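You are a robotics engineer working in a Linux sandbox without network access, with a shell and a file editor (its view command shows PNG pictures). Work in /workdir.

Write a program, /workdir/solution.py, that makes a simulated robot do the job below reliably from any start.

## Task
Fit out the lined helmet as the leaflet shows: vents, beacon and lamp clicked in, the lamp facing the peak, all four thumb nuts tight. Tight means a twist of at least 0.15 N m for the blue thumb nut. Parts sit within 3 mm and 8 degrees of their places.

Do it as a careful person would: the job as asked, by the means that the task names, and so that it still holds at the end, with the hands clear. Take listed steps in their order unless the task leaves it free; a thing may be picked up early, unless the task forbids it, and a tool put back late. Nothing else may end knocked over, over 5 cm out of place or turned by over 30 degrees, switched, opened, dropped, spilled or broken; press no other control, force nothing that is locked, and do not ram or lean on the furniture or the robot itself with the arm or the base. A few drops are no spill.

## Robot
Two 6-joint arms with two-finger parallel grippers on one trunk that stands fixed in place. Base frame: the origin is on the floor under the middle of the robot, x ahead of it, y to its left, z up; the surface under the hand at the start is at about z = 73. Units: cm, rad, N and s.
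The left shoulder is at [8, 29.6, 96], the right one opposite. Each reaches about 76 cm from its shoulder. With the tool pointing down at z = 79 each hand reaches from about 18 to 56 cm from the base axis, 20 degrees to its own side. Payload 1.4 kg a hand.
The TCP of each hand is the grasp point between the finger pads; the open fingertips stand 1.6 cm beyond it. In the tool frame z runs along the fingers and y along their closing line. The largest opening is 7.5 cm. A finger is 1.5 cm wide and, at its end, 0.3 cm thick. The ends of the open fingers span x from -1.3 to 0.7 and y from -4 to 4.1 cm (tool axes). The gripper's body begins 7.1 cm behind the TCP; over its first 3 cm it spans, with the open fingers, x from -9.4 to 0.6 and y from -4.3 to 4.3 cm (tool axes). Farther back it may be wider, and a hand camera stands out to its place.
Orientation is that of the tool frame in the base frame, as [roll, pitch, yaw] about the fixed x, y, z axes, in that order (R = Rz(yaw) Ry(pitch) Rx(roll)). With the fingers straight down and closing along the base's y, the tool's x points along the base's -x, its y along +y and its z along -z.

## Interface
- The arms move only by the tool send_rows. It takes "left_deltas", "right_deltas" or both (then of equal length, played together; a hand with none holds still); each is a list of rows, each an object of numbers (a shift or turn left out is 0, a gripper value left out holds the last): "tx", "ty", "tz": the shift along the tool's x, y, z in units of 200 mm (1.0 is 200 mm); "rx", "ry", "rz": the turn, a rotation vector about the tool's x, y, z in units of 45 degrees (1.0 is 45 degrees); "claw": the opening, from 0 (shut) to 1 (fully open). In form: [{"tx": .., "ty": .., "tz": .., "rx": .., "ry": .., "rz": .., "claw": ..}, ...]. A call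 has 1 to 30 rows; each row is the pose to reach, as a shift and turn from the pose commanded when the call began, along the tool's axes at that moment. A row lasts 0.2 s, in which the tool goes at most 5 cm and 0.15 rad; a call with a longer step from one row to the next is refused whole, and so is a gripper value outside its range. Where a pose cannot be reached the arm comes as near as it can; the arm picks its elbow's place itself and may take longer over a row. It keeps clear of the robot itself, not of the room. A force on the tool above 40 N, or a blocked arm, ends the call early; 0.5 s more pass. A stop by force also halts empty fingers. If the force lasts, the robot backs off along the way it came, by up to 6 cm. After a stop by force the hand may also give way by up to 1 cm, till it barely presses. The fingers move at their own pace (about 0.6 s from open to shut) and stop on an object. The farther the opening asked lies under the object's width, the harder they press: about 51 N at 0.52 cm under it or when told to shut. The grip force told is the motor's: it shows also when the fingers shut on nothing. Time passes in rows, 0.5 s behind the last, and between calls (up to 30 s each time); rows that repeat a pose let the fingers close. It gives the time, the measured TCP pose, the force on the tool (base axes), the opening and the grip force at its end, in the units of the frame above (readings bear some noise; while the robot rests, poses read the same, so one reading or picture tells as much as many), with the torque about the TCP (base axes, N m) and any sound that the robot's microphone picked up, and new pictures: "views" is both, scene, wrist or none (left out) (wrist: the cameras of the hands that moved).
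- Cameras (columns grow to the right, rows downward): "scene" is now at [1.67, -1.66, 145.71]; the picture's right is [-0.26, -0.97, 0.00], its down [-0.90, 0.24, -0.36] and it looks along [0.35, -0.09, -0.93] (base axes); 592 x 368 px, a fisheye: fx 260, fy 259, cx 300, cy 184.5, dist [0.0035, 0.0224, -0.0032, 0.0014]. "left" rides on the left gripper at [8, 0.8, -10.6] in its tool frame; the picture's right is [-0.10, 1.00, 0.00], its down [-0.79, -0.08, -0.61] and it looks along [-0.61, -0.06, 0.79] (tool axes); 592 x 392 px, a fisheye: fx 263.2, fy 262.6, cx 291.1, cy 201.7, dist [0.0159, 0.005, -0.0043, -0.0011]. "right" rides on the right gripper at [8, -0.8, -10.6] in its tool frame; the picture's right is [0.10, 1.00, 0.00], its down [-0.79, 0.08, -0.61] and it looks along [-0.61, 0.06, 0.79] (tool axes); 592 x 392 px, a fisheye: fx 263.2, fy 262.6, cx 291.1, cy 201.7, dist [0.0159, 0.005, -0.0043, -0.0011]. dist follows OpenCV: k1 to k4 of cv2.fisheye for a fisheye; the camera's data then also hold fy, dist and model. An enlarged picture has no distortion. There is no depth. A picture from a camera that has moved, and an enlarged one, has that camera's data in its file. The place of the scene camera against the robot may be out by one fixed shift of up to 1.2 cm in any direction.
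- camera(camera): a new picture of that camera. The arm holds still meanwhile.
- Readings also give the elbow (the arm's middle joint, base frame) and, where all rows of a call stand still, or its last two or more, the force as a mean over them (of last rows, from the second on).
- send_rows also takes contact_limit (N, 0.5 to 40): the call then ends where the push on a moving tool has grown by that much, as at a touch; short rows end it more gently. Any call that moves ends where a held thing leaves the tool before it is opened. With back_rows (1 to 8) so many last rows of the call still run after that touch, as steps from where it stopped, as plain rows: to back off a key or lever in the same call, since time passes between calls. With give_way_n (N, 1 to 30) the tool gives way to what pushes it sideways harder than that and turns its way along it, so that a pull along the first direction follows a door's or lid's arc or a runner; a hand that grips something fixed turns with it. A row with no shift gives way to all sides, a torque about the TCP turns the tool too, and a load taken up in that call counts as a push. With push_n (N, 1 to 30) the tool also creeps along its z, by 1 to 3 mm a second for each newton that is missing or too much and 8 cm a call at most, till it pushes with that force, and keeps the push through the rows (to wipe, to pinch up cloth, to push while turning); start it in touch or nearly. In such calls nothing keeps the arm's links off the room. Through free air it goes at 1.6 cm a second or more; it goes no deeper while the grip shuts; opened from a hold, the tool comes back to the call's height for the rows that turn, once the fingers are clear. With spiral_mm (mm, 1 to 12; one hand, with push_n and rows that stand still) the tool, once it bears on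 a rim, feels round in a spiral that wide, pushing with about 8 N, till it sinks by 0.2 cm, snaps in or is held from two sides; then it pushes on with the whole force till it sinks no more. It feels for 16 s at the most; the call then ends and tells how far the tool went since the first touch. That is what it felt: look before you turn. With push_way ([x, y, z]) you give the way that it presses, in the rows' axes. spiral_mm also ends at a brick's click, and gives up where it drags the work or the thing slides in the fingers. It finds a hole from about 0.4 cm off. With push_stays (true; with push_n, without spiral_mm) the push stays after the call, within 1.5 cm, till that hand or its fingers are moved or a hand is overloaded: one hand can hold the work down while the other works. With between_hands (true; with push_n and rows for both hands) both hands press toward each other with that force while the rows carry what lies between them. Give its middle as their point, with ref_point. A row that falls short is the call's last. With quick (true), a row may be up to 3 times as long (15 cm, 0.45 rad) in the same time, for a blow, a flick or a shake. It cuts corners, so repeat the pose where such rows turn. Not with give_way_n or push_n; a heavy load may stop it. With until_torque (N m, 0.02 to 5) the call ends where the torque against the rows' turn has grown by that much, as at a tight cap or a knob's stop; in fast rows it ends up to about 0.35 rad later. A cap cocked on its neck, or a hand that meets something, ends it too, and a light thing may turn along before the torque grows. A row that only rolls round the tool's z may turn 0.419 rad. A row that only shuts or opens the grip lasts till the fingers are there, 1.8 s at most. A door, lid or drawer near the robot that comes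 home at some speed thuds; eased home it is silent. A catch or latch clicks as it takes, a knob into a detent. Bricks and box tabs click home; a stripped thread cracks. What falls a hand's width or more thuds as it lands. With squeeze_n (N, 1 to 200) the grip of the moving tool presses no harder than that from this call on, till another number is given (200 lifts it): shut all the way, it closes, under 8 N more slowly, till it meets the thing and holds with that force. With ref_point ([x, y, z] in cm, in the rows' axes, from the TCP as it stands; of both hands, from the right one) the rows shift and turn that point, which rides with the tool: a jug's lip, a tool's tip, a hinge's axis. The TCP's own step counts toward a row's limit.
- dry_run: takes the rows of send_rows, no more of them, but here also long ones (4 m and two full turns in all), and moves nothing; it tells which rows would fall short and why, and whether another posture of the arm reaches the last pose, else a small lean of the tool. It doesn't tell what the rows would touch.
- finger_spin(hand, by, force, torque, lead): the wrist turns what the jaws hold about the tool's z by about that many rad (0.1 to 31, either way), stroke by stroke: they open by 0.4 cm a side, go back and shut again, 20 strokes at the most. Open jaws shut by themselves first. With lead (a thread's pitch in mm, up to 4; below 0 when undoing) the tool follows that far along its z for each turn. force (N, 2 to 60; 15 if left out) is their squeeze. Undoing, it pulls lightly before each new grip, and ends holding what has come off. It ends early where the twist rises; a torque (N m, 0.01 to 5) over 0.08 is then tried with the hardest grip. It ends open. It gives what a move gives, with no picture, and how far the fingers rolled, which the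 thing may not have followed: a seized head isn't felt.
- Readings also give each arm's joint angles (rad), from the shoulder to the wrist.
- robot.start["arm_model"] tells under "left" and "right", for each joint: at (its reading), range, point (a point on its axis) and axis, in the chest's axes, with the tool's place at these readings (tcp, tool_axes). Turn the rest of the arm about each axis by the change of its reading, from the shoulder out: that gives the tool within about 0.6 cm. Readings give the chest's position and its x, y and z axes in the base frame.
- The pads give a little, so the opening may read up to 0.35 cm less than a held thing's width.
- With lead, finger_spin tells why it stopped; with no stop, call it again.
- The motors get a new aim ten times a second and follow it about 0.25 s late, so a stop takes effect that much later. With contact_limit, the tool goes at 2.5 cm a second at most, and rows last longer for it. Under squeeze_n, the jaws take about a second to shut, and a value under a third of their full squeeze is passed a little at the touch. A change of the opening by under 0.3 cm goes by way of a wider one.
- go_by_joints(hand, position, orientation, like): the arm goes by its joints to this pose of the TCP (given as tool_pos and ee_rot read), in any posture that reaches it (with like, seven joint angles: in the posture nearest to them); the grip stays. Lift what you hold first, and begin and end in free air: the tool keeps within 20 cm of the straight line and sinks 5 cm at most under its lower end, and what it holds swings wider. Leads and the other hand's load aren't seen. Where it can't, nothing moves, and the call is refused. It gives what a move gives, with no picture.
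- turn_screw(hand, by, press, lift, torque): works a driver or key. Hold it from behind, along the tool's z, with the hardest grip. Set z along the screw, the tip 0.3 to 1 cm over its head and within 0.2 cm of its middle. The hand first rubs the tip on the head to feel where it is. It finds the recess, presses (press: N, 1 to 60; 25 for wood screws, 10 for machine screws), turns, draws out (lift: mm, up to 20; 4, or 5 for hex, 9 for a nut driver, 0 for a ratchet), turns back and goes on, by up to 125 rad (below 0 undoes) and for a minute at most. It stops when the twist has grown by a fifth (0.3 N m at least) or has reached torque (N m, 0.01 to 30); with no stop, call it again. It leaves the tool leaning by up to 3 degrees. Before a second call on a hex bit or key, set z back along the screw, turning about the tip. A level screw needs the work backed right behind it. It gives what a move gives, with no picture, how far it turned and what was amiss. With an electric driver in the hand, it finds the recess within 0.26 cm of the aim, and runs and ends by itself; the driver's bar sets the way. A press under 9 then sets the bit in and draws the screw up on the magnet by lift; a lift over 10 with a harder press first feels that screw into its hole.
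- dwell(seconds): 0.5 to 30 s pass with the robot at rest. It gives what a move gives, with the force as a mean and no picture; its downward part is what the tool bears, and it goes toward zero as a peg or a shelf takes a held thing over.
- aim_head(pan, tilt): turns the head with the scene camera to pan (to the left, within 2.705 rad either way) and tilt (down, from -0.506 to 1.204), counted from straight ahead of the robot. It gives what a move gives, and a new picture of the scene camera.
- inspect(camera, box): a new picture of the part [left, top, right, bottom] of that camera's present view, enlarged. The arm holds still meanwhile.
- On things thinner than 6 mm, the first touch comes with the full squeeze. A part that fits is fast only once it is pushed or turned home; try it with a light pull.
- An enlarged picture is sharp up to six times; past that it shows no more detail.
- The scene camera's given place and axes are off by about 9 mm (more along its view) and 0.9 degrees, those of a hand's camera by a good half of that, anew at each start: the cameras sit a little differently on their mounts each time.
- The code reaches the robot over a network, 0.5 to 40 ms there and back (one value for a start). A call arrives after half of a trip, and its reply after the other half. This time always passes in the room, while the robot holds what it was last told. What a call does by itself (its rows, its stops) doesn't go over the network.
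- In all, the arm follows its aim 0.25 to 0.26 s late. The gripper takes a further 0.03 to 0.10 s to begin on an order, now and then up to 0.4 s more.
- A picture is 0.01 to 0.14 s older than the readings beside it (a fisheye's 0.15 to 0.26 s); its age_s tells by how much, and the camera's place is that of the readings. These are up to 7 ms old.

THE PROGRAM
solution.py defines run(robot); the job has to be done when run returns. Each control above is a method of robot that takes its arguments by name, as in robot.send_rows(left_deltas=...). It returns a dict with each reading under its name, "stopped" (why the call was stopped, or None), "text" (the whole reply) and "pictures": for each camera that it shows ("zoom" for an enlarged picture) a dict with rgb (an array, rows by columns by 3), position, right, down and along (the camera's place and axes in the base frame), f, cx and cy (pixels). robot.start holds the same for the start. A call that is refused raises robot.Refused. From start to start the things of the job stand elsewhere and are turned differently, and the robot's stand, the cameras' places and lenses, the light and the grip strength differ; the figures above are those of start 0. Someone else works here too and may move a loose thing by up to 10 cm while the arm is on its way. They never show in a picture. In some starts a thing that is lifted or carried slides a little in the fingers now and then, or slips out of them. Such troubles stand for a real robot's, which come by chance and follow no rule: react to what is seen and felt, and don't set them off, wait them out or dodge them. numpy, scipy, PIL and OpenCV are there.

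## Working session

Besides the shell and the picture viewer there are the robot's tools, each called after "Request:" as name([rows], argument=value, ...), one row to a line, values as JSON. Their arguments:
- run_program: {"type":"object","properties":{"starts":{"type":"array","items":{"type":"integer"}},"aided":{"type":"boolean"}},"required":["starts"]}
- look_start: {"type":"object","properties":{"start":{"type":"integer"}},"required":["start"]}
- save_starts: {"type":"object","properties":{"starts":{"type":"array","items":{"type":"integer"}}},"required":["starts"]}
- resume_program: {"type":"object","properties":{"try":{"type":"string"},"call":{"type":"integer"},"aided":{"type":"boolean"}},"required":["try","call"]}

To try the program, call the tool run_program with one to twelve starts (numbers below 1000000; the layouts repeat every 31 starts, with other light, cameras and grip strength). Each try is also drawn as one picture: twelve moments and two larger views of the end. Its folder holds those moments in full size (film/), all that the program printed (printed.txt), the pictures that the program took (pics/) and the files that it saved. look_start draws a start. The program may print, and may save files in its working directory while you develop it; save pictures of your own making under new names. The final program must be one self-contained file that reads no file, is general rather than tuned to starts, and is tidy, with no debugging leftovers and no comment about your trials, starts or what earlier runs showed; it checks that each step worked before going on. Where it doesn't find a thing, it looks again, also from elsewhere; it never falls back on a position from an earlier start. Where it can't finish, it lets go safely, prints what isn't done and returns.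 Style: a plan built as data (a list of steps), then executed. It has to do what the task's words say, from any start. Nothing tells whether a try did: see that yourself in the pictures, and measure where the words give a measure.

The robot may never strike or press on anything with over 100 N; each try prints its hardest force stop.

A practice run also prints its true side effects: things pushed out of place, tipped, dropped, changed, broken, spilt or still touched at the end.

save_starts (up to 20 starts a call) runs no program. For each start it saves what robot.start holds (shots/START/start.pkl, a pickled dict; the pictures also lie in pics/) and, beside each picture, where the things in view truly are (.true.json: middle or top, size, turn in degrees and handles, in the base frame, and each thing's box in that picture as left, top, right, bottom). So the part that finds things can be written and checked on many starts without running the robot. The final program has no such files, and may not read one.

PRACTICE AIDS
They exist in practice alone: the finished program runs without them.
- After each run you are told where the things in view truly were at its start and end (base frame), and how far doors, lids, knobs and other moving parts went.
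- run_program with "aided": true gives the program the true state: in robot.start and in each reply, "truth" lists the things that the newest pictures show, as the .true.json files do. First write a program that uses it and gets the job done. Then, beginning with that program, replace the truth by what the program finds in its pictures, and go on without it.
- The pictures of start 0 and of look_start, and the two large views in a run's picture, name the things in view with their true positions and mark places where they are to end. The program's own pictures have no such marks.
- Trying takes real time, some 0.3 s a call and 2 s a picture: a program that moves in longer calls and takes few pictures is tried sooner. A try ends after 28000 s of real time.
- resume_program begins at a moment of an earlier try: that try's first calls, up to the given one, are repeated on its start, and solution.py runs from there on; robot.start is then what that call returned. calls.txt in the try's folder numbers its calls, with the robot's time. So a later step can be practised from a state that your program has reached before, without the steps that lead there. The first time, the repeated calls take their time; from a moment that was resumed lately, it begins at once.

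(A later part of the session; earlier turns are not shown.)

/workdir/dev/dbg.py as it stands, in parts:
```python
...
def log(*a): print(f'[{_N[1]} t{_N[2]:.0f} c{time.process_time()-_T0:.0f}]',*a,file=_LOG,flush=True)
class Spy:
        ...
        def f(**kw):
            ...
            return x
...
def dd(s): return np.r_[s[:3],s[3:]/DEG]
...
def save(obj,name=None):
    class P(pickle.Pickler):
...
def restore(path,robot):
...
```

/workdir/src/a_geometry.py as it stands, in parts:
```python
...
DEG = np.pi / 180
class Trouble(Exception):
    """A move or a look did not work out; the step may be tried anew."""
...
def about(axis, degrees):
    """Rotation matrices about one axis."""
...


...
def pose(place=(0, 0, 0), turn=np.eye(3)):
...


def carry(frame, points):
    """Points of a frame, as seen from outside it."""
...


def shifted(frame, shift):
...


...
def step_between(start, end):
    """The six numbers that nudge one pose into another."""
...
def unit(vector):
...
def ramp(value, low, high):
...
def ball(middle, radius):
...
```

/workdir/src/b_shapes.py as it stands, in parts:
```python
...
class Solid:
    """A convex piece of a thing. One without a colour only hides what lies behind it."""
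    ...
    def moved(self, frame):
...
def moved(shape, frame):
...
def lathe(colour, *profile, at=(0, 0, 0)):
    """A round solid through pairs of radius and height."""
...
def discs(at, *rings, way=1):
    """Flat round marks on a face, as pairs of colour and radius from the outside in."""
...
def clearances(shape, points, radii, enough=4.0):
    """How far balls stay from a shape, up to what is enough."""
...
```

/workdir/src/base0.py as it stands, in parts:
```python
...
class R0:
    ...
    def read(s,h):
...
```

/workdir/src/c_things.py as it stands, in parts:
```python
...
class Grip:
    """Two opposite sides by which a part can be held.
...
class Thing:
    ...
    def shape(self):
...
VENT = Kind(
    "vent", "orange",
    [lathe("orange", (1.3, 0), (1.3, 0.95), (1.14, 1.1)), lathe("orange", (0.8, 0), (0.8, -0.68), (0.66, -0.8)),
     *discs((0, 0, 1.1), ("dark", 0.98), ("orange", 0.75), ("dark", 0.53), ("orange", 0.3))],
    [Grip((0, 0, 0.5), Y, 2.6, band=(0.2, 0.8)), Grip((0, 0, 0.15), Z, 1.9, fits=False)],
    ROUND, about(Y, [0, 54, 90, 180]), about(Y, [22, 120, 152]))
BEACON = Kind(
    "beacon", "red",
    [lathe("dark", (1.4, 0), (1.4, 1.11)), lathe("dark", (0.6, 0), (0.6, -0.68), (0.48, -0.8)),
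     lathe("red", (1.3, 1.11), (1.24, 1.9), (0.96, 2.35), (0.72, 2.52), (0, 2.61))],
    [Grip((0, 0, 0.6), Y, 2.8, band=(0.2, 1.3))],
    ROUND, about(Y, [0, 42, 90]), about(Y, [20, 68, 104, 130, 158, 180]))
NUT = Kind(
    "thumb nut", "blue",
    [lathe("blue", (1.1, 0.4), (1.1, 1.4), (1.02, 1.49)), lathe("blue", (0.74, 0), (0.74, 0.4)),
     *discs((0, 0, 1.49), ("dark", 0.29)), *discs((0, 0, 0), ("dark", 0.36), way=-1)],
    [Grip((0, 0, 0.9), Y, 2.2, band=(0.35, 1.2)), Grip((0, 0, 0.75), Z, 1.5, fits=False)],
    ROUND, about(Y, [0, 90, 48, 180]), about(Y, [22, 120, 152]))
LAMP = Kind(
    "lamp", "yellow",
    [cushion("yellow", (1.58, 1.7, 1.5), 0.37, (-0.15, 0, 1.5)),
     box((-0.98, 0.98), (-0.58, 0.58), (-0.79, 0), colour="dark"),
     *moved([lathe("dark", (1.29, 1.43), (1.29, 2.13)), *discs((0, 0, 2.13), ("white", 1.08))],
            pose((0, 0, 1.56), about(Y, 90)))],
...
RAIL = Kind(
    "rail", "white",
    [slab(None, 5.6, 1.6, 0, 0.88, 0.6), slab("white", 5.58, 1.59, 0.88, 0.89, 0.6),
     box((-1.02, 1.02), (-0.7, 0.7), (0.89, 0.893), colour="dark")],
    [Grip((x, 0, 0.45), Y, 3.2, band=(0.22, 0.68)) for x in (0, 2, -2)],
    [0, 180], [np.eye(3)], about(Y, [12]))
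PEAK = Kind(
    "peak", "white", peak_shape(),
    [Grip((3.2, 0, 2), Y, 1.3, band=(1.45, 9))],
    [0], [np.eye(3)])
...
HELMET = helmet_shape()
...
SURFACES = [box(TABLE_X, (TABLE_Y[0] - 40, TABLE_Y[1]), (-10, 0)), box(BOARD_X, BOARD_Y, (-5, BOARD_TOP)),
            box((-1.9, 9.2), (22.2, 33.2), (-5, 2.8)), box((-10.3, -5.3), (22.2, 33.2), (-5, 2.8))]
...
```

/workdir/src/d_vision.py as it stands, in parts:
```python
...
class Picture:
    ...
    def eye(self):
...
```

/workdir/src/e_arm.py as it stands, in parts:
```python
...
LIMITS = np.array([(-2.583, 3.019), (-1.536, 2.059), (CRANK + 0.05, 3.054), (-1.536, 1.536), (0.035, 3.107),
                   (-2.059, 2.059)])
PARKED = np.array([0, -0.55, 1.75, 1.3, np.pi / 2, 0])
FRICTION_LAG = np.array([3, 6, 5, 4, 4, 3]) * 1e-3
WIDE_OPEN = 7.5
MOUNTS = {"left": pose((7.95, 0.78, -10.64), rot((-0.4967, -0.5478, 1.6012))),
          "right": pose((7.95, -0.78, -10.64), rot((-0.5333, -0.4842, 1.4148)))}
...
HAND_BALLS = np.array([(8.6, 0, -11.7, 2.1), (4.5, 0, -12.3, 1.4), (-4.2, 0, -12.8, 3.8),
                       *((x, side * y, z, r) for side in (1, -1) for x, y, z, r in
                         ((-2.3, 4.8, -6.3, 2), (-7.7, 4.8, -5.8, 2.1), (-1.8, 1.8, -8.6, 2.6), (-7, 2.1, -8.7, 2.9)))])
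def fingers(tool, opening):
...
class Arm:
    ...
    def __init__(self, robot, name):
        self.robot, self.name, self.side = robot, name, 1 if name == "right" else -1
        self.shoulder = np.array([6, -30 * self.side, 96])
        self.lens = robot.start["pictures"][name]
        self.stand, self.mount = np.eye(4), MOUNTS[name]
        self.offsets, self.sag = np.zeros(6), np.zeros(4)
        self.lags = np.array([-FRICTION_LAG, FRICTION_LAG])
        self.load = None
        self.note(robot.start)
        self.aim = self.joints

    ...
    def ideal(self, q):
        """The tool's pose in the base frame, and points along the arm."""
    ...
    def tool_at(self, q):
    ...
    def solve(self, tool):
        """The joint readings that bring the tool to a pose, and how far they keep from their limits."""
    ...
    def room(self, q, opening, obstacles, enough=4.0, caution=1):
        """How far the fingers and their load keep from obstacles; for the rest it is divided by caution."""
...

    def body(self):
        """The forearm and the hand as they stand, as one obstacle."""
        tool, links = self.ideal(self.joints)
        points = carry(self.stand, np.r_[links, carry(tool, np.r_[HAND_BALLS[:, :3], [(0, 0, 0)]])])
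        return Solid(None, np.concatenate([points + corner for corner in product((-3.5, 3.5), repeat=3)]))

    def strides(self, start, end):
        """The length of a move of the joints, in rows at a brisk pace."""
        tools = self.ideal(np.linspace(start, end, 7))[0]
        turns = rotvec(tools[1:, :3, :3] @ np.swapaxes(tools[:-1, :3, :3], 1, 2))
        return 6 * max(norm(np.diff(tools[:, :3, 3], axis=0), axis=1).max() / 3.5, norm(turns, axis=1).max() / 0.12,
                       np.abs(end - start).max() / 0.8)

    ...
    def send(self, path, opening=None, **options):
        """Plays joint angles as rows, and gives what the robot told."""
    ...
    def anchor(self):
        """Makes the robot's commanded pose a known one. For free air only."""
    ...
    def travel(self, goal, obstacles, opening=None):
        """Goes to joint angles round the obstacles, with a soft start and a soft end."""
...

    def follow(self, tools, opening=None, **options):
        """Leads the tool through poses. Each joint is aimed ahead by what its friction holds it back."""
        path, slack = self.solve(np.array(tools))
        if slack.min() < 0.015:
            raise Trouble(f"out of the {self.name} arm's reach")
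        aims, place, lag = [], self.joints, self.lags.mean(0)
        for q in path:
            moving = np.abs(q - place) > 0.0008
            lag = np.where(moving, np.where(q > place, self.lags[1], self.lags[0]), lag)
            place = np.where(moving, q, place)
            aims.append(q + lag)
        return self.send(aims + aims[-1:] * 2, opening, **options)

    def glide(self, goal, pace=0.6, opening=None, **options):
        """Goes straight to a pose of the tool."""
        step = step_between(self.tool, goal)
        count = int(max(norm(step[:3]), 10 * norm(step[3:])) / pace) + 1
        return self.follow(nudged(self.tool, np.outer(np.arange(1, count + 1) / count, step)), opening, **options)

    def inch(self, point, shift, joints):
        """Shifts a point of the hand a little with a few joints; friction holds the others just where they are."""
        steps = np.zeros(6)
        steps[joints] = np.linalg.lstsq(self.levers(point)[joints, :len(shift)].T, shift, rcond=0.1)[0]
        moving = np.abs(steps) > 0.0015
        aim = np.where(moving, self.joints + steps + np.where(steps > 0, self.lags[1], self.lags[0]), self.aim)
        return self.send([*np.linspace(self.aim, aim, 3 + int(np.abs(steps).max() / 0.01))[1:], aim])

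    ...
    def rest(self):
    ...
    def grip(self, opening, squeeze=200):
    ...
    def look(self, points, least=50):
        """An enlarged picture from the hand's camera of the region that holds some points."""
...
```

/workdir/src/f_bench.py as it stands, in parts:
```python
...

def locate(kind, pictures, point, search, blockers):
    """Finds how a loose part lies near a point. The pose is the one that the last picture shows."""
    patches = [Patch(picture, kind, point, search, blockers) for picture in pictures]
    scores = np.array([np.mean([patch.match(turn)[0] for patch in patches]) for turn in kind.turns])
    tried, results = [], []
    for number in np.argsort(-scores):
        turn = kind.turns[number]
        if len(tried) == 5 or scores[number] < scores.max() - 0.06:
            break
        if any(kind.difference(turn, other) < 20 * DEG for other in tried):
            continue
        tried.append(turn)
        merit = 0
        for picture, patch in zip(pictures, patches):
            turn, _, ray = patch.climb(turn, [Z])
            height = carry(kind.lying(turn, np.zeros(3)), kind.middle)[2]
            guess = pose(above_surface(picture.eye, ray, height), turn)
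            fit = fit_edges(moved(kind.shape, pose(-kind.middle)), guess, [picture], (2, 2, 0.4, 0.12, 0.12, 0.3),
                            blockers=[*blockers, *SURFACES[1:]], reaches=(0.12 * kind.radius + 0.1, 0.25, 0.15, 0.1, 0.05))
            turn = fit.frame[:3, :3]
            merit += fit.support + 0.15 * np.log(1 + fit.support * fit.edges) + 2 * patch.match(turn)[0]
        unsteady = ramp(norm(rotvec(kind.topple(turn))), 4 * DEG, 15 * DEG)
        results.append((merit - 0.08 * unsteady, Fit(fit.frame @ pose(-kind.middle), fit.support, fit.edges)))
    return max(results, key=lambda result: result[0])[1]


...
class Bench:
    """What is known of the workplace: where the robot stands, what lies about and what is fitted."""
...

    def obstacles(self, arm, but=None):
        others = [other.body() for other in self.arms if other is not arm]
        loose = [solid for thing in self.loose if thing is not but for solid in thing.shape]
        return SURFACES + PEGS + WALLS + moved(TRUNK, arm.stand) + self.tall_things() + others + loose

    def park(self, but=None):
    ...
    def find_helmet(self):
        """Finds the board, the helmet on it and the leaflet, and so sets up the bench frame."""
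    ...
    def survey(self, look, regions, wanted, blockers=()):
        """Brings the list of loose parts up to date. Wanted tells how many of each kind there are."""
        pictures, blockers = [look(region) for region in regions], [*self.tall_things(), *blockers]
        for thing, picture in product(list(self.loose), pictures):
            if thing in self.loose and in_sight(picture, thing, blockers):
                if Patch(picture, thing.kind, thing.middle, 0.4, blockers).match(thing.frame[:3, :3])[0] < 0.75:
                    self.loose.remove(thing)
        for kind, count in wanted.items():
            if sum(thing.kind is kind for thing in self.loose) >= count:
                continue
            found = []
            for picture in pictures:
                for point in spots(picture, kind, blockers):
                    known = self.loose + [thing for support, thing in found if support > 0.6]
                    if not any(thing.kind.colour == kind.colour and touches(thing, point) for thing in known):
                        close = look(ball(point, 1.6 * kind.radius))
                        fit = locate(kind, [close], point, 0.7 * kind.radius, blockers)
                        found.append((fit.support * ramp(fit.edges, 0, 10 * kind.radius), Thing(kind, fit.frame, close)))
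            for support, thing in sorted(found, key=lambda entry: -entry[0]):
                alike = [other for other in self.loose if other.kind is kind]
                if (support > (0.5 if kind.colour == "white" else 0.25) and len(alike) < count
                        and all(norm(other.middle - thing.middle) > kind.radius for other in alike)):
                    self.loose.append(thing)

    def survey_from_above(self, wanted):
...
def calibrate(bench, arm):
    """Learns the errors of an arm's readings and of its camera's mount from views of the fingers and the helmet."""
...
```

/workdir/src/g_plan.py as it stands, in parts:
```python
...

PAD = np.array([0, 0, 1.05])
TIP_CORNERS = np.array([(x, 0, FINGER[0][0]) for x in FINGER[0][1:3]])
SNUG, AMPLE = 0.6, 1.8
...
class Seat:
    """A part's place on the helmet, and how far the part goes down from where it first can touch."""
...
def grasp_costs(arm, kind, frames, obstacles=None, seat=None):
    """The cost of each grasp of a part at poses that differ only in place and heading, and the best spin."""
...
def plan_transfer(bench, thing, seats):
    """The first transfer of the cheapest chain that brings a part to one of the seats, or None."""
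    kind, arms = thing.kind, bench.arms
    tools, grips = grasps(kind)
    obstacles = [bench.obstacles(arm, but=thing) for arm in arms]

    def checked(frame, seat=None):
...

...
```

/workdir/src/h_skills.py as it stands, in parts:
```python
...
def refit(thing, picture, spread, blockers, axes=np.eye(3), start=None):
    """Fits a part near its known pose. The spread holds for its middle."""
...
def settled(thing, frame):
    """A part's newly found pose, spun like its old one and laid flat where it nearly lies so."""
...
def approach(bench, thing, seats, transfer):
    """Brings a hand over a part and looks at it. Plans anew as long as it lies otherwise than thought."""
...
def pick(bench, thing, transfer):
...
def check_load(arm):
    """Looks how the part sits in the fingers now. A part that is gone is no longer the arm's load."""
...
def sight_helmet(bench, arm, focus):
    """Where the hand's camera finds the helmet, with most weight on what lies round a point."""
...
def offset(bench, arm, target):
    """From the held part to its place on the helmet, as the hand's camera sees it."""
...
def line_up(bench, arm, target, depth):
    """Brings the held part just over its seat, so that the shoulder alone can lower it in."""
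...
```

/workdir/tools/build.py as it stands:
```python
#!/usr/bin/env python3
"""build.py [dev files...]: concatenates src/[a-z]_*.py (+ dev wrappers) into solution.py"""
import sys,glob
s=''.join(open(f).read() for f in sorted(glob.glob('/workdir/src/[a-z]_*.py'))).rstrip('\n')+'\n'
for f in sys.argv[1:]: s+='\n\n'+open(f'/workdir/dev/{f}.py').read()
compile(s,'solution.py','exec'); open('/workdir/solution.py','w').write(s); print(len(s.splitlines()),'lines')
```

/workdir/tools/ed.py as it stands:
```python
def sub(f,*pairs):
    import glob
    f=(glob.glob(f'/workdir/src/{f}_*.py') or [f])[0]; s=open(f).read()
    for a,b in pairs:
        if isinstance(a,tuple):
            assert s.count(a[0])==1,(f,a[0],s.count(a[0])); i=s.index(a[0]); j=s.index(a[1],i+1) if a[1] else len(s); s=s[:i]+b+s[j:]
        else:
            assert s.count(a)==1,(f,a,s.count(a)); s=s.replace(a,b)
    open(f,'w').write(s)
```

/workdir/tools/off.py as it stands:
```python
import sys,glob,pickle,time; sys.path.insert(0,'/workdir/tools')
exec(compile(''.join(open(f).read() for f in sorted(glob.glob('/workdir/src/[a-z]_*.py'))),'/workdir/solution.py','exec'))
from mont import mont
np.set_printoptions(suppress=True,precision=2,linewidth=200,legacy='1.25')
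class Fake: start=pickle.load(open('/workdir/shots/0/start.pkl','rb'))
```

```bash
cd /workdir
python3 - <<'E'
import sys; sys.path.insert(0,'tools')
from ed import sub
sub('e',
("WIDE_OPEN = 7.5\n","STIFFNESS = np.array([80, 80, 80, 10, 10, 10])\nWIDE_OPEN = 7.5\nPAD = np.array([0, 0, 1.05])\n"),
(("    def body(self):","    def strides"),'''    def body(self, q):
        """The forearm and the hand as one obstacle."""
        tool, links = self.ideal(q)
        points = carry(self.stand, np.r_[links, carry(tool, np.r_[HAND_BALLS[:, :3], [(0, 0, 0)]])])
        return Solid(None, np.concatenate([points + corner for corner in product((-3.5, 3.5), repeat=3)]))

    def motions(self, q):
        """How fast each joint shifts (in metres) and turns the place between the pads."""
        pads = self.tool_at(q + 1e-4 * np.eye(7, 6, -1)) @ pose(PAD)
        return np.array([step_between(pads[0], pad) for pad in pads[1:]]) * np.repeat([1e2, 1e4], 3)

'''),
(("    def follow(self","    def glide"),'''    def follow(self, tools, opening=None, wrench=np.zeros(6), **options):
        """Leads the tool through poses, bearing on what it touches with a force and a torque.

        Each joint is aimed ahead by what it gives under that load and by what its friction holds it back.
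        """
        path, slack = self.solve(np.array(tools))
        if slack.min() < 0.015:
            raise Trouble(f"out of the {self.name} arm's reach")
        aims, place, lag = [], self.joints, np.zeros(6)
        for q, load in zip(path, np.broadcast_to(wrench, path.shape)):
            moving = np.abs(q - place) > 0.0008
            lag = np.where(moving, np.sign(q - place) * FRICTION_LAG, lag)
            place = np.where(moving, q, place)
            aims.append(np.clip(q + lag + self.motions(q) @ load / STIFFNESS, *(LIMITS + (0.005, -0.005)).T))
        return self.send(aims + aims[-1:] * 2, opening, **options)

'''),
("np.where(steps > 0, self.lags[1], self.lags[0])","np.sign(steps) * FRICTION_LAG"),
("        self.lags = np.array([-FRICTION_LAG, FRICTION_LAG])\n",""),
)
sub('g',("PAD = np.array([0, 0, 1.05])\n",""),("bench.obstacles(arm, but=thing) for arm in arms","bench.obstacles(arm, but=thing, parked=True) for arm in arms"))
sub('f',('''    def obstacles(self, arm, but=None):
        others = [other.body() for''','''    def obstacles(self, arm, but=None, parked=False):
        others = [other.body(PARKED if parked else other.joints) for'''))
E
cat > dev/t4.py <<'E'
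def run(robot):
    robot=Spy(robot); b=Bench(robot)
    for a in b.arms: a.anchor()
    b.park(); b.find_helmet(); b.survey_from_above({VENT:4,BEACON:1,NUT:4,LAMP:1,PEAK:1,RAIL:1})
    for a in b.arms: calibrate(b,a)
    Q=about(Z,-90)
    jobs=[(RAIL,pose((0,0,14.7),Q),1.9,(1,3)),(PEAK,pose((0,-9,12.9),Q),2.2,(1,3)),(LAMP,pose((0,0,15.6),Q),.8,(2,6,10,14,20)),(NUT,pose((0,-4.2,15.6)),1,())]
    for kind,fr,depth,forces in jobs:
      try:
        save(b)
        seats=[Seat(fr,depth)]; th=[t for t in b.loose if t.kind is kind][0]
        if kind is NUT: seats=[Seat(pose((-3.8,-9,14.1)),1)]
        tr=approach(b,th,seats,plan_transfer(b,th,seats)); a=tr.arm; pick(b,th,tr); check_load(a)
        a.travel(a.solve(shifted(tr.target,(depth+1.2)*Z)@inv(a.load.frame))[0],b.obstacles(a)); a.rest(); check_load(a)
        place,way,h=line_up(b,a,tr.target,depth)
        a.inch(place,way*(h+.35),[1]); g=offset(b,a,tr.target); log('F',a.wrench)
        for F in forces:
            a.glide(shifted(a.tool,g),pace=.2,wrench=np.r_[-F*Z,0,0,0])
            log('press',F,'F',a.wrench,'lag',(a.aim-a.joints)*1e3,'turn',dd(step_between(a.tool@a.load.frame,tr.target))[3:]); g=offset(b,a,tr.target)
        check_load(a)
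        if kind is NUT: save((b,tr)); break
        a.glide(a.tool)
        a.load=None; a.grip(tr.width+1); a.glide(shifted(a.tool,2.5*Z)); b.fitted.append(Thing(kind,fr))
        H=sight_helmet(b,a,fr[:3,3]); t=Thing(kind,H@fr); refit(t,a.look(ball(t.middle,kind.radius+.5)),[.3]*3+[.1]*3,fingers(a.tool,a.opening)+moved(HELMET,H))
      except Trouble as e: log('TROUBLE',e); break
    print(_N)
E
python3 tools/build.py dbg t4
```

```text
1451 lines
```

Request:
run_program(starts=[15])

```text
start 15: the program crashed; ended at 255 s after 213 calls; force stops 0; side effects: fit lamp is still touched; picture: runs/012_start15/film.png
truly, at the start (base frame, cm): lamp rail middle [31.8, -42.0, 74.3], turned -88.0 degrees; helmet peak middle [43.4, -35.0, 75.7], turned -158.0 degrees; vent plug middle [23.2, 25.8, 75.1], turned 164.0 degrees; vent plug middle [27.2, 39.8, 73.9], turned -109.0 degrees; vent plug middle [23.1, 34.8, 75.1], turned -88.0 degrees; red beacon middle [36.1, 37.6, 74.7], turned 75.0 degrees; blue thumb nut middle [24.2, -10.0, 74.9], turned -100.0 degrees; blue thumb nut middle [42.3, -21.9, 74.9], turned -114.0 degrees; blue thumb nut middle [37.0, -24.1, 74.9], turned -177.0 degrees; blue thumb nut middle [23.4, -16.2, 74.9], turned 91.0 degrees; helmet lamp middle [30.6, 20.0, 76.1], turned 88.0 degrees; lined helmet middle [37.5, 0.0, 81.9], turned -90.0 degrees; helmet kit board middle [35.0, -2.0, 74.4], turned -90.0 degrees
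truly, at the end (base frame, cm): lamp rail middle [37.5, 0.0, 88.3], turned 90.0 degrees; helmet peak middle [37.5, -12.8, 87.2], turned -90.0 degrees; vent plug middle [23.2, 25.8, 75.1], turned 164.0 degrees; vent plug middle [27.2, 39.8, 73.9], turned -109.0 degrees; vent plug middle [23.1, 34.8, 75.1], turned -88.0 degrees; red beacon middle [36.1, 37.6, 74.7], turned 75.0 degrees; blue thumb nut middle [24.2, -10.0, 74.9], turned -100.0 degrees; blue thumb nut middle [42.3, -21.9, 74.9], turned -114.0 degrees; blue thumb nut middle [37.0, -24.1, 74.9], turned -177.0 degrees; blue thumb nut middle [23.4, -16.2, 74.9], turned 91.0 degrees; helmet lamp middle [37.5, -0.2, 89.9], turned -90.0 degrees; lined helmet middle [37.5, 0.0, 81.9], turned -90.0 degrees; helmet kit board middle [35.0, -2.0, 74.4], turned -90.0 degrees; helmet leaflet middle [69.6, -31.0, 86.3], turned -104.0 degrees
Traceback (most recent call last):
  File "solution.py", line 1447, in run
    a.glide(a.tool)
    ~~~~~~~^^^^^^^^
  File "solution.py", line 768, in glide
    return self.follow(nudged(self.tool, np.outer(np.arange(1, count + 1) / count, step)), opening, **options)
           ~~~~~~~~~~~^^^^^^^^^^^^^^^^^^^^^^^^^^^^^^^^^^^^^^^^^^^^^^^^^^^^^^^^^^^^^^^^^^^^^^^^^^^^^^^^^^^^^^^^
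  File "solution.py", line 762, in follow
    return self.send(aims + aims[-1:] * 2, opening, **options)
           ~~~~~~~~~^^^^^^^^^^^^^^^^^^^^^^^^^^^^^^^^^^^^^^^^^^
  File "solution.py", line 724, in send
    reply = self.note(self.robot.send_rows(**{self.name + "_deltas": rows}, **options))
                      ~~~~~~~~~~~~~~~~~~~~^^^^^^^^^^^^^^^^^^^^^^^^^^^^^^^^^^^^^^^^^^^^
  File "solution.py", line 1353, in f
    x=getattr(s._r,n)(**kw); _N[1]+=1; _N[2]=x.get('t',_N[2]); s.last=x
Refused: row 1 steps farther than a row can; nothing moved
```

```bash
cd /workdir && sed -n '/CHECKPOINT/,$p' runs/012_start15/log.txt | grep -v ' helmet ' | cut -d']' -f2- | cut -c1-170; ls runs/012_start15/*.pkl
```

```text
 CHECKPOINT
 PLAN rail [ -5.76 -41.85   1.47] tilt 9 yaw -88 right w3.2 cost 0.0 pitch 6->15 seat rail [ 0.   -0.   15.15] tilt 0 yaw 90
 locate rail [ -5.81 -42.36   1.38] tilt 8 yaw -89 sup 0.88 n100 o30
  refit [ 0.02 -0.05 -0.01 -0.07  0.01  0.05] sup 0.87 n110 o31
  refit [-0.05  0.04 -0.01  0.08  0.1   0.  ] sup 0.84 n109 o32
  inch [0.22 0.04 0.03] got [0.23 0.07 0.  ]
  refit [ 0.09  0.01  0.03 -0.12  0.01  0.16] sup 0.85 n109 o33
  grip (0,) {'squeeze': 12} 3.16
  grip (0,) {} 3.11
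  refit [0.05 0.01 0.03 0.25 0.42 0.13] sup 0.80 n99 o34
  refit [ 0.01 -0.   -0.11  0.2  -0.51 -0.03] sup 0.78 n98 o35
  offset [ 0.08  0.26 -1.96]
  inch [0.02 0.03 0.24] got [ 0.   -0.06  0.13]
  offset [ 0.12  0.29 -2.03]
  inch [0.14 0.3  0.  ] got [0.06 0.37 0.1 ]
  offset [ 0.11 -0.08 -2.11]
  inch [ 0.13 -0.06  0.  ] got [ 0.13 -0.02 -0.01]
  offset [-0.01 -0.12 -2.11]
  inch [ 0.02 -0.09  0.  ] got [-0.04 -0.14  0.09]
  offset [ 0.03 -0.03 -2.2 ]
  inch [-0.06 -0.07 -0.65] got [-0.06 -0.08 -0.69]
  offset [ 0.04  0.08 -1.58]
 F [ 0.2  -0.2   0.1   0.    0.05 -0.03]
 press 1 F [ 4.2   4.    4.1   0.04 -0.03  0.04] lag [  2.07  10.38  14.39 -12.54   0.42   1.96] turn [ 0.76 -0.67 -0.16]
  offset [ 0.06  0.08 -0.12]
 press 3 F [-2.3  -2.6   2.6   0.1  -0.07  0.06] lag [ 0.54 25.81  3.35 -5.21  0.87  0.14] turn [ 0.8  -0.71 -0.16]
  offset [ 0.06  0.08 -0.12]
  refit [ 0.    0.   -0.    0.17 -0.88  0.15] sup 0.78 n99 o44
  grip (4.2,) {} 4.21
  refit [-0.05 -0.07  0.14 -0.14  0.31 -0.08] sup 0.79 n113 o46
 CHECKPOINT
 PLAN peak [  5.75 -34.88   2.92] tilt 1 yaw -158 right w1.3 cost 0.0 pitch 4->5 seat peak [  0.   -12.7   14.37] tilt 0 yaw -90
 locate peak [  5.86 -35.36   2.81] tilt 2 yaw -157 sup 0.85 n160 o47
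  refit [-0.01 -0.04 -0.05  0.01  0.77  0.4 ] sup 0.76 n128 o48
  refit [-0.03 -0.   -0.04  0.07  0.64  0.18] sup 0.74 n112 o49
  inch [ 0.03 -0.01 -0.13] got [-0.06  0.   -0.22]
  refit [0.05 0.01 0.01 0.12 0.68 0.15] sup 0.74 n110 o50
  inch [0.15 0.   0.11] got [ 0.13 -0.01  0.03]
  refit [ 0.02  0.02 -0.   -0.04  0.66 -0.11] sup 0.75 n115 o51
  grip (0,) {'squeeze': 12} 1.39
  grip (0,) {} 1.32
  refit [ 0.02 -0.02  0.03  0.05  0.13  0.08] sup 0.71 n157 o52
  refit [ 0.   -0.02  0.02  0.05  0.49  0.05] sup 0.75 n157 o53
  refit [ 0.05  0.   -0.   -0.23 -0.9  -0.09] sup 0.68 n155 o54
  refit [ 0.05  0.   -0.   -0.31 -1.   -0.14] sup 0.67 n156 o55
  offset [-0.06  0.09 -2.44]
  inch [-0.02  0.12 -0.  ] got [-0.05  0.07 -0.03]
  offset [ 0.1  -0.32 -2.24]
  inch [0.04 0.03 0.26] got [0.09 0.2  0.24]
  offset [-0.   -0.41 -2.47]
  inch [ 0.04 -0.38  0.  ] got [ 0.03 -0.4  -0.  ]
  offset [-0.03 -0.08 -2.48]
  inch [-0.1  -0.07 -0.63] got [ 0.01 -0.07 -0.58]
  offset [ 0.09  0.18 -2.09]
 F [-0.3   0.2  -1.1   0.02 -0.03  0.02]
 press 1 F [ 1.4   0.5   4.4   0.2  -0.08  0.03] lag [  3.21  11.5   14.67 -18.    -1.69   6.15] turn [ 0.97 -0.79 -0.05]
  offset [ 0.02  0.12 -0.19]
 press 3 F [ 0.4  -0.6   5.4   0.21 -0.14  0.06] lag [  5.45  21.97   8.72 -14.9   -8.19   5.19] turn [ 1.03 -0.89 -0.05]
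  offset [-0.01  0.06 -0.13]
  refit [ 0.   -0.    0.02 -0.06 -0.38 -0.06] sup 0.61 n154 o63
  refit [ 0.   -0.    0.03 -0.03 -0.51 -0.05] sup 0.61 n154 o64
  grip (2.3,) {} 2.3
  refit [-0.06 -0.02 -0.17  4.66 -0.58 -0.72] sup 0.77 n137 o66
 CHECKPOINT
 PLAN lamp [-7.   19.87  3.4 ] tilt 0 yaw 88 left w3.4 cost 0.9 pitch 10->10 seat lamp [ 0.  -0.2 16.7] tilt 0 yaw -90
 locate lamp [-7.09 20.01  3.08] tilt 1 yaw 88 sup 0.90 n89 o67
  refit [-0.05  0.18 -0.05  2.24 -0.03  0.19] sup 0.89 n100 o68
  refit [-0.    0.    0.04  2.08  0.04  0.05] sup 0.94 n99 o69
  inch [ 0.17 -0.09  0.01] got [-0.04  0.07 -0.03]
  refit [-0.02  0.06 -0.02  2.07  0.13  0.12] sup 0.95 n99 o70
  inch [ 0.19 -0.1   0.02] got [-0.02 -0.05 -0.  ]
  refit [-0.02 -0.06  0.02  2.02  0.11 -0.13] sup 0.95 n99 o71
  inch [ 0.2  -0.11  0.04] got [ 0.12 -0.08 -0.04]
  refit [ 0.03 -0.01 -0.02  1.93  0.08 -0.01] sup 0.94 n99 o72
  grip (0,) {'squeeze': 12} 3.36
  grip (0,) {} 3.3
  refit [ 0.07 -0.01 -0.    0.17 -2.78 -0.16] sup 0.95 n83 o73
  refit [ 0.01 -0.    0.    0.07 -0.16  0.09] sup 0.88 n83 o74
  offset [ 0.03 -0.19 -0.99]
  inch [ 0.05 -0.21  0.  ] got [ 0.17 -0.33 -0.09]
  offset [-0.09  0.15 -0.85]
  inch [ 0.03 -0.03  0.25] got [ 0.04 -0.08  0.13]
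  offset [-0.13  0.21 -0.92]
  inch [-0.11  0.19  0.  ] got [-0.11  0.12  0.09]
  offset [-0.06  0.1  -1.08]
  inch [-0.04  0.07  0.  ] got [0.05 0.1  0.  ]
  offset [-0.07  0.09 -1.06]
  inch [-0.05  0.06  0.  ] got [0. 0. 0.]
  offset [-0.07  0.09 -1.06]
  inch [-0.06  0.07 -0.61] got [-0.11  0.16 -0.74]
  offset [ 0.03 -0.08 -0.37]
 F [-3.8   2.8  -2.   -0.03 -0.04  0.  ]
 TEXT ['heard: snap']
 press 2 F [ 2.   -1.6   5.2  -0.18 -0.04 -0.02] lag [  3.87  20.83  11.36 -11.28  -3.2    3.74] turn [-0.87 -0.68 -0.09]
  offset [ 0.03 -0.08 -0.22]
 press 6 F [ 1.3  -0.6   9.5  -0.33 -0.06  0.01] lag [  0.98  41.7   23.03 -16.83  -7.72   0.59] turn [-0.83 -0.8  -0.08]
  offset [ 0.03 -0.08 -0.22]
 press 10 F [ 0.7  -0.3  12.   -0.44 -0.06 -0.05] lag [  2.04  60.8   38.66 -22.88 -11.89   0.3 ] turn [-0.67 -0.96 -0.12]
  offset [ 0.03 -0.08 -0.2 ]
 press 14 F [-3.2   3.2  14.   -0.56 -0.17 -0.01] lag [  1.21  78.96  55.02 -34.47 -18.27   0.  ] turn [-0.76 -1.28 -0.1 ]
  offset [ 0.02 -0.07 -0.2 ]
 press 20 F [-2.    2.9  20.1  -0.47 -0.22 -0.01] lag [  3.4  113.06  64.51 -38.14 -26.35   1.19] turn [-0.8  -1.55 -0.09]
  offset [ 0.01 -0.07 -0.19]
  refit [-0.04 -0.    0.03 -0.15 -0.35  0.2 ] sup 0.82 n83 o87
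runs/012_start15/ck128.pkl
runs/012_start15/ck166.pkl
runs/012_start15/ck89.pkl
```

```bash
cd /workdir && R=runs/012_start15; grep ' helmet ' $R/log.txt | sed -n '1,2p;10,17p' | cut -c1-120; python3 tools/mont.py tmp/m.jpg 4 400 $R/o0{40,46,52,56,57,62,66,80}.jpg
```

```text
[108 t149 c19]  helmet [-0.11  0.14 -0.08  0.16 -0.01  0.2 ] sup 0.87 n284 o36
[110 t151 c19]  helmet [-0.07  0.11 -0.01  0.2  -0.05  0.17] sup 0.87 n285 o37
[148 t191 c22]  helmet [-0.22  0.1  -0.08 -0.31 -0.01  0.12] sup 0.95 n45 o56
[150 t192 c22]  helmet [-0.07 -0.24  0.05 -0.53  0.07 -0.07] sup 0.92 n56 o57
[152 t194 c22]  helmet [-0.13 -0.13  0.06 -0.57 -0.1   0.16] sup 0.93 n61 o58
[154 t195 c22]  helmet [-0.09 -0.2   0.04 -0.6   0.04 -0.02] sup 0.94 n51 o59
[156 t197 c22]  helmet [-0.04 -0.01 -0.1  -0.31  0.04  0.54] sup 0.80 n46 o60
[158 t200 c22]  helmet [-0.03  0.08 -0.08 -0.33 -0.    0.09] sup 0.65 n50 o61
[160 t201 c22]  helmet [-0.03 -0.   -0.1  -0.32 -0.07 -0.24] sup 0.59 n55 o62
[165 t206 c22]  helmet [-0.06 -0.13 -0.01 -0.31  0.    0.29] sup 0.64 n187 o65
```

View /workdir/tmp/m.jpg

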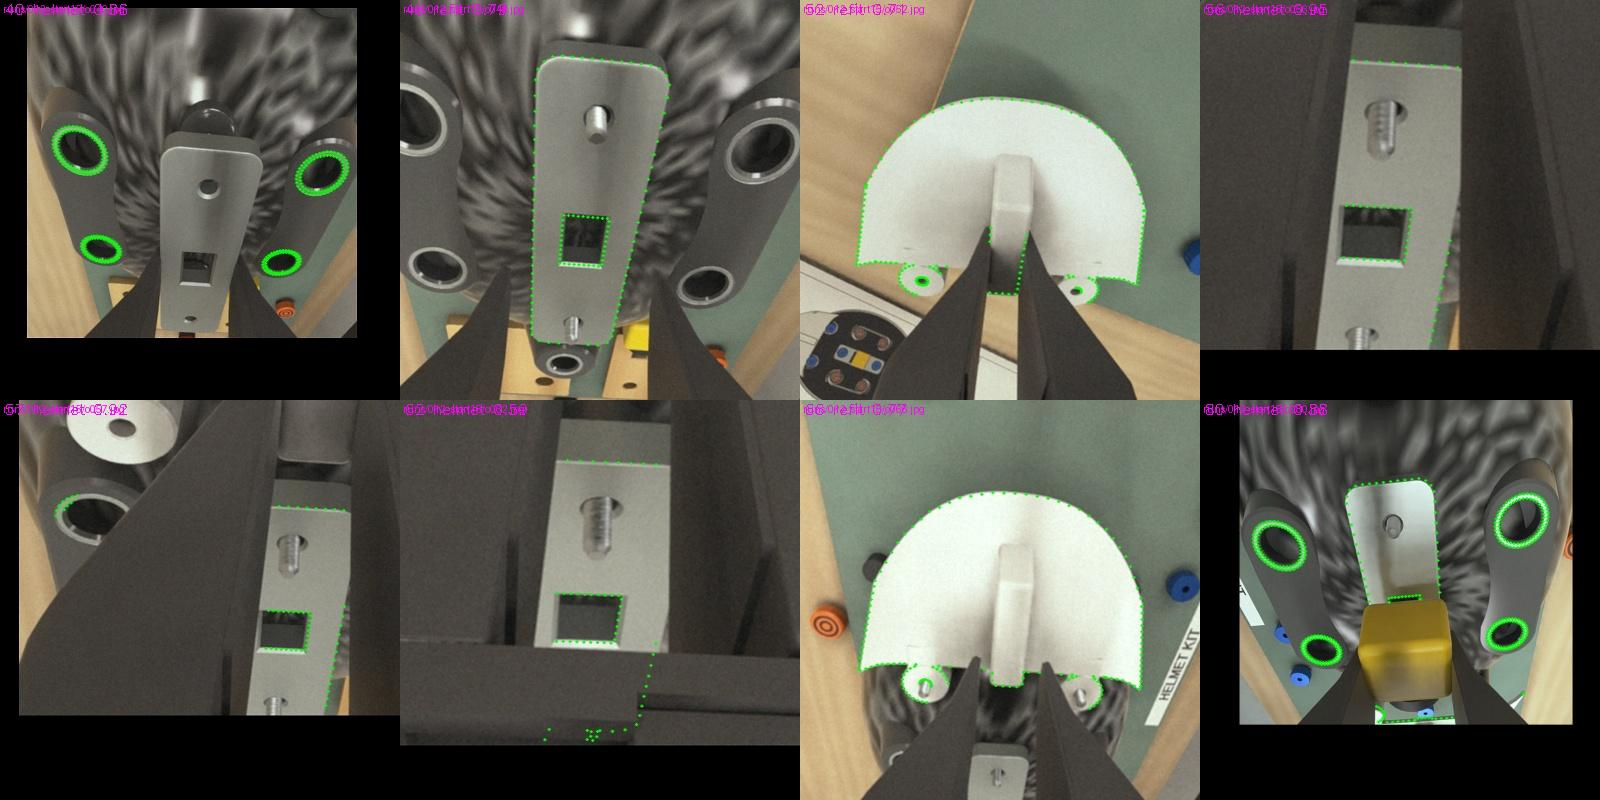

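```bash
cd /workdir
python3 - <<'E'
import sys; sys.path.insert(0,'tools')
from ed import sub
sub('e',("        return self.send(aims + aims[-1:] * 2, opening, **options)","""        lead_in = np.linspace(self.aim, aims[0], int(3 * self.strides(self.aim, aims[0])) + 2)[1:-1]
        return self.send([*lead_in, *aims, aims[-1]], opening, **options)"""))
E
cat > dev/t5.py <<'E'
def run(robot):
    robot=Spy(robot); b=restore('/workdir/runs/012_start15/ck166.pkl',robot)
    b.fitted[0].frame[2,3]=14.82; b.fitted[1].frame[2,3]=13
    seats=[Seat(pose((0,-4.2,15.7)),1)]; th=[t for t in b.loose if t.kind is NUT][0]; depth=1
    tr=approach(b,th,seats,plan_transfer(b,th,seats)); a=tr.arm; pick(b,th,tr); check_load(a)
    a.travel(a.solve(shifted(tr.target,(depth+1.2)*Z)@inv(a.load.frame))[0],b.obstacles(a)); a.rest(); check_load(a)
    place,way,h=line_up(b,a,tr.target,depth)
    a.inch(place,way*(h+.35),[1]); g=offset(b,a,tr.target); log('F',a.wrench)
    a.glide(shifted(a.tool,g*(1,1,0)),pace=.2,wrench=np.r_[-4*Z,0,0,0]); g=offset(b,a,tr.target); log('F',a.wrench)
    save((b,tr))
    G=inv(a.load.frame); P=shifted(tr.target,-g[2]*Z); ang=np.arange(-180,181,5)
    q,sl=a.solve(P@pose(turn=about(Z,ang))@G); ok=(sl>.12)&(a.room(q,3.4,b.obstacles(a)[:-1],1)>-1); lo=hi=36
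    while lo>0 and ok[lo-1]: lo-=1
    while hi<72 and ok[hi+1]: hi+=1
    log('range',ang[lo],ang[hi]); cur=0; total=0; a.load=None
    for s in range(14):
        for part in np.array_split(np.arange(cur,ang[lo]-1,-5),2):
            P[2,3]=(a.tool@inv(G))[2,3]
            a.follow(P@pose(turn=about(Z,part))@G,wrench=np.r_[-3*Z,0,0,0])
            w=np.linalg.solve(a.motions(a.joints),STIFFNESS*(a.aim-a.joints))
            log('turn',total+cur-part[-1],'F',a.wrench,'est',w,'err',dd(step_between(a.tool,P@pose(turn=about(Z,part[-1]))@G)))
        total+=cur-ang[lo]
        if abs(w[5])>.25: break
        a.glide(a.tool); a.grip(3.4); cur=ang[hi]
        a.follow(P@pose(turn=about(Z,np.arange(ang[lo],cur+1,5)))@G)
        H=sight_helmet(b,a,P[:3,3]); t=Thing(NUT,H@P); f=refit(t,a.look(ball(t.middle,2)),[.03,.03,.3]+[.05]*3,fingers(a.tool,a.opening)); log('NUT at',(inv(H)@f.frame)[:3,3])
        a.glide(shifted(P,f.frame[:3,3]-P[:3,3])@pose(turn=about(Z,cur))@G); a.grip(0,squeeze=15); save((b,tr,P,G,cur))
    print(_N)
E
python3 tools/build.py dbg t5
```

```text
1454 lines
```

Request:
resume_program(try="012_start15", call=166)

```text
start 15: the program crashed; ended at 206 s after 0 calls; force stops 0; side effects: none; picture: runs/013_start15/film.png
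truly, at the start (base frame, cm): lamp rail middle [31.8, -42.0, 74.3], turned -88.0 degrees; helmet peak middle [43.4, -35.0, 75.7], turned -158.0 degrees; vent plug middle [23.2, 25.8, 75.1], turned 164.0 degrees; vent plug middle [27.2, 39.8, 73.9], turned -109.0 degrees; vent plug middle [23.1, 34.8, 75.1], turned -88.0 degrees; red beacon middle [36.1, 37.6, 74.7], turned 75.0 degrees; blue thumb nut middle [24.2, -10.0, 74.9], turned -100.0 degrees; blue thumb nut middle [42.3, -21.9, 74.9], turned -114.0 degrees; blue thumb nut middle [37.0, -24.1, 74.9], turned -177.0 degrees; blue thumb nut middle [23.4, -16.2, 74.9], turned 91.0 degrees; helmet lamp middle [30.6, 20.0, 76.1], turned 88.0 degrees; lined helmet middle [37.5, 0.0, 81.9], turned -90.0 degrees; helmet kit board middle [35.0, -2.0, 74.4], turned -90.0 degrees
truly, at the end (base frame, cm): lamp rail middle [37.4, 0.0, 88.2], turned 90.0 degrees; helmet peak middle [37.5, -12.8, 87.2], turned -90.0 degrees; vent plug middle [23.2, 25.8, 75.1], turned 164.0 degrees; vent plug middle [27.2, 39.8, 73.9], turned -109.0 degrees; vent plug middle [23.1, 34.8, 75.1], turned -88.0 degrees; vent plug middle [51.5, -4.1, 73.9], turned -172.0 degrees; red beacon middle [36.1, 37.6, 74.7], turned 75.0 degrees; blue thumb nut middle [24.2, -10.0, 74.9], turned -100.0 degrees; blue thumb nut middle [42.3, -21.9, 74.9], turned -114.0 degrees; blue thumb nut middle [37.0, -24.1, 74.9], turned -177.0 degrees; blue thumb nut middle [23.4, -16.2, 74.9], turned 91.0 degrees; helmet lamp middle [30.6, 20.0, 76.1], turned 88.0 degrees; lined helmet middle [37.5, 0.0, 81.9], turned -90.0 degrees; helmet kit board middle [35.0, -2.0, 74.4], turned -90.0 degrees; helmet leaflet middle [69.6, -31.0, 86.3], turned -104.0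 degrees
Traceback (most recent call last):
  File "solution.py", line 1431, in run
    tr=approach(b,th,seats,plan_transfer(b,th,seats)); a=tr.arm; pick(b,th,tr); check_load(a)
  File "solution.py", line 1242, in approach
    arm, tool = transfer.arm, thing.frame @ transfer.grasp
                ^^^^^^^^^^^^
AttributeError: 'NoneType' object has no attribute 'arm'
```

```bash
cd /workdir && cat >> tools/off.py <<'E'
def restore(path,robot=None):
    K={k.name:k for k in (VENT,BEACON,NUT,LAMP,RAIL,PEAK)}
    class U(pickle.Unpickler):
        def persistent_load(s,n): return robot if n=='robot' else globals()[n[6:]] if n.startswith('class ') else K[n]
    return U(open(path,'rb')).load()[0]
def pit(T): return round(np.arctan2(-T[2,0],-T[2,2])/DEG)
E
cat runs/013_start15/log.txt; cat > tmp/g.py <<'E'
exec(open('/workdir/tools/off.py').read())
b=restore('runs/012_start15/ck166.pkl'); b.fitted[0].frame[2,3]=14.82
s=Seat(pose((0,-4.2,15.7)),1); a=b.arms[1]
c,sp=grasp_costs(a,NUT,s.frame[None],b.obstacles(a),s); print(c.min())
for t in b.loose:
    if t.kind is NUT: print(t.frame[:3,3],grasp_costs(a,NUT,t.frame[None],b.obstacles(a,but=t))[0].min())
E
python3 tmp/g.py
```

```text
[166 t206 c0] PLAN none thumb nut [  5.15 -22.11   1.31] tilt 1 yaw 2
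0.20923386431650087
[  5.16 -22.12   0.57] inf
[ -0.2  -24.31   0.59] inf
[-14.08 -16.21   0.92] inf
[-13.3  -10.02   0.87] inf
```

```bash
cd /workdir && python3 - <<'E'
import sys; sys.path.insert(0,'tools')
from ed import sub
sub('f',("def locate(",'''def grounded(kind, frame, eye):
    """A part's pose, slid along the line of sight till it touches the bench."""
    way = unit(eye - frame[:3, 3])
    for _ in range(3):
        frame = shifted(frame, -way * clearances(SURFACES, carry(frame, kind.points), 0).min())
    return frame


def locate('''),
("                        found.append((fit.support * ramp(fit.edges, 0, 10 * kind.radius), Thing(kind, fit.frame, close)))",
"""                        thing = Thing(kind, grounded(kind, fit.frame, close.eye), close)
                        found.append((fit.support * ramp(fit.edges, 0, 10 * kind.radius), thing))"""))
sub('dev/t5.py',("    seats=[Seat","    for t in b.loose: t.frame=grounded(t.kind,t.frame,t.picture.eye)\n    seats=[Seat"))
E
python3 tools/build.py dbg t5
```

```text
1464 lines
```

Request:
resume_program(try="012_start15", call=166)

```text
start 15: the program crashed; ended at 213 s after 3 calls; force stops 0; side effects: none; picture: runs/014_start15/film.png
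truly, at the start (base frame, cm): lamp rail middle [31.8, -42.0, 74.3], turned -88.0 degrees; helmet peak middle [43.4, -35.0, 75.7], turned -158.0 degrees; vent plug middle [23.2, 25.8, 75.1], turned 164.0 degrees; vent plug middle [27.2, 39.8, 73.9], turned -109.0 degrees; vent plug middle [23.1, 34.8, 75.1], turned -88.0 degrees; red beacon middle [36.1, 37.6, 74.7], turned 75.0 degrees; blue thumb nut middle [24.2, -10.0, 74.9], turned -100.0 degrees; blue thumb nut middle [42.3, -21.9, 74.9], turned -114.0 degrees; blue thumb nut middle [37.0, -24.1, 74.9], turned -177.0 degrees; blue thumb nut middle [23.4, -16.2, 74.9], turned 91.0 degrees; helmet lamp middle [30.6, 20.0, 76.1], turned 88.0 degrees; lined helmet middle [37.5, 0.0, 81.9], turned -90.0 degrees; helmet kit board middle [35.0, -2.0, 74.4], turned -90.0 degrees
truly, at the end (base frame, cm): lamp rail middle [37.4, 0.0, 88.2], turned 90.0 degrees; helmet peak middle [37.5, -12.8, 87.2], turned -90.0 degrees; vent plug middle [23.2, 25.8, 75.1], turned 164.0 degrees; vent plug middle [27.2, 39.8, 73.9], turned -109.0 degrees; vent plug middle [23.1, 34.8, 75.1], turned -88.0 degrees; vent plug middle [51.5, -4.1, 73.9], turned -172.0 degrees; red beacon middle [36.1, 37.6, 74.7], turned 75.0 degrees; blue thumb nut middle [24.2, -10.0, 74.9], turned -100.0 degrees; blue thumb nut middle [42.3, -21.9, 74.9], turned -114.0 degrees; blue thumb nut middle [37.0, -24.1, 74.9], turned -177.0 degrees; blue thumb nut middle [23.4, -16.2, 74.9], turned 91.0 degrees; helmet lamp middle [30.6, 20.0, 76.1], turned 88.0 degrees; lined helmet middle [37.5, 0.0, 81.9], turned -90.0 degrees; helmet kit board middle [35.0, -2.0, 74.4], turned -90.0 degrees; helmet leaflet middle [69.6, -31.0, 86.3], turned -104.0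 degrees
Traceback (most recent call last):
  File "solution.py", line 1441, in run
    tr=approach(b,th,seats,plan_transfer(b,th,seats)); a=tr.arm; pick(b,th,tr); check_load(a)
  File "solution.py", line 1269, in approach
    raise Trouble(f"no grasp found for the {thing.kind.name}")
<run_path>.Trouble: no grasp found for the thumb nut
```

```bash
cd /workdir && cat runs/014_start15/log.txt; python3 tools/mont.py tmp/m.jpg 3 400 runs/014_start15/o*.jpg runs/012_start15/o00{7,8}.jpg
```

```text
[166 t206 c0] PLAN thumb nut [  4.81 -21.91   1.95] tilt 1 yaw 2 right w2.2 cost 0.5 pitch -14->-15 seat thumb nut [ 0.   -4.2  16.45] tilt 0 yaw -165
[169 t213 c1] locate thumb nut [  4.87 -22.25   1.1 ] tilt 3 yaw 1 sup 0.99 n67 o67
[169 t213 c1] PLAN none thumb nut [  4.87 -22.25   1.1 ] tilt 0 yaw 2
```

View /workdir/tmp/m.jpg

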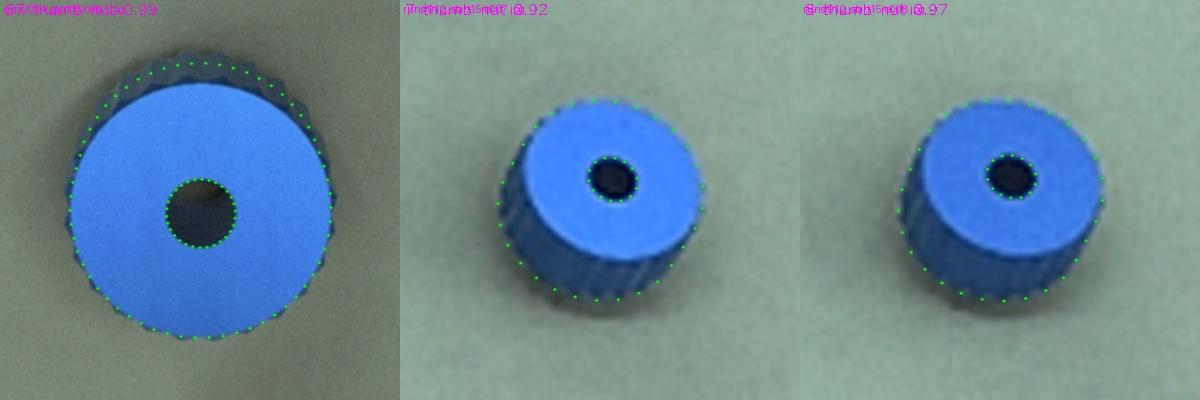

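```bash
cd /workdir && python3 - <<'E'
import sys; sys.path.insert(0,'tools')
from ed import sub
sub('c',(('    [lathe("blue", (1.1, 0.4)','    [Grip((0, 0, 0.9)'),'''    [lathe("blue", (1.08, 0.4), (1.08, 1.42)), lathe("blue", (0.74, 0), (0.74, 0.4)),
     lathe("bright blue", (1.05, 1.49), (1.05, 1.5)), *discs((0, 0, 1.5), ("dark", 0.285)),
     *discs((0, 0, 0), ("dark", 0.36), way=-1)],
'''))
sub('d',('an open scale for white and dark."""','an open scale for the others."""'),
('        "dark": lambda','        "bright": lambda: green / 0.6,\n        "dark": lambda'),
('''        for colour in set(colours) - {""}:
            rows = colours == colour
''','''        for colour in set(" ".join(colours).split()):
            rows = np.char.find(colours, colour) >= 0
'''),
('''            ink = {self.kind.colour: (200, 0), "dark": (0, 100)}.get(shape[number].colour, (0, 0))
''','''            colour = shape[number].colour or ""
            ink = 200 * (self.kind.colour in colour), 100 * (colour == "dark")
'''))
sub('h',("frame = settled(thing, fit.frame)\n        change","frame = grounded(thing.kind, settled(thing, fit.frame), picture.eye)\n        change"),
("(0.3, 0.3, 0.1, 0.03, 0.03, 0.05)","(0.3, 0.3, 0.03, 0.03, 0.03, 0.05)"))
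E
python3 tools/build.py dbg t5
```

```text
1467 lines
```

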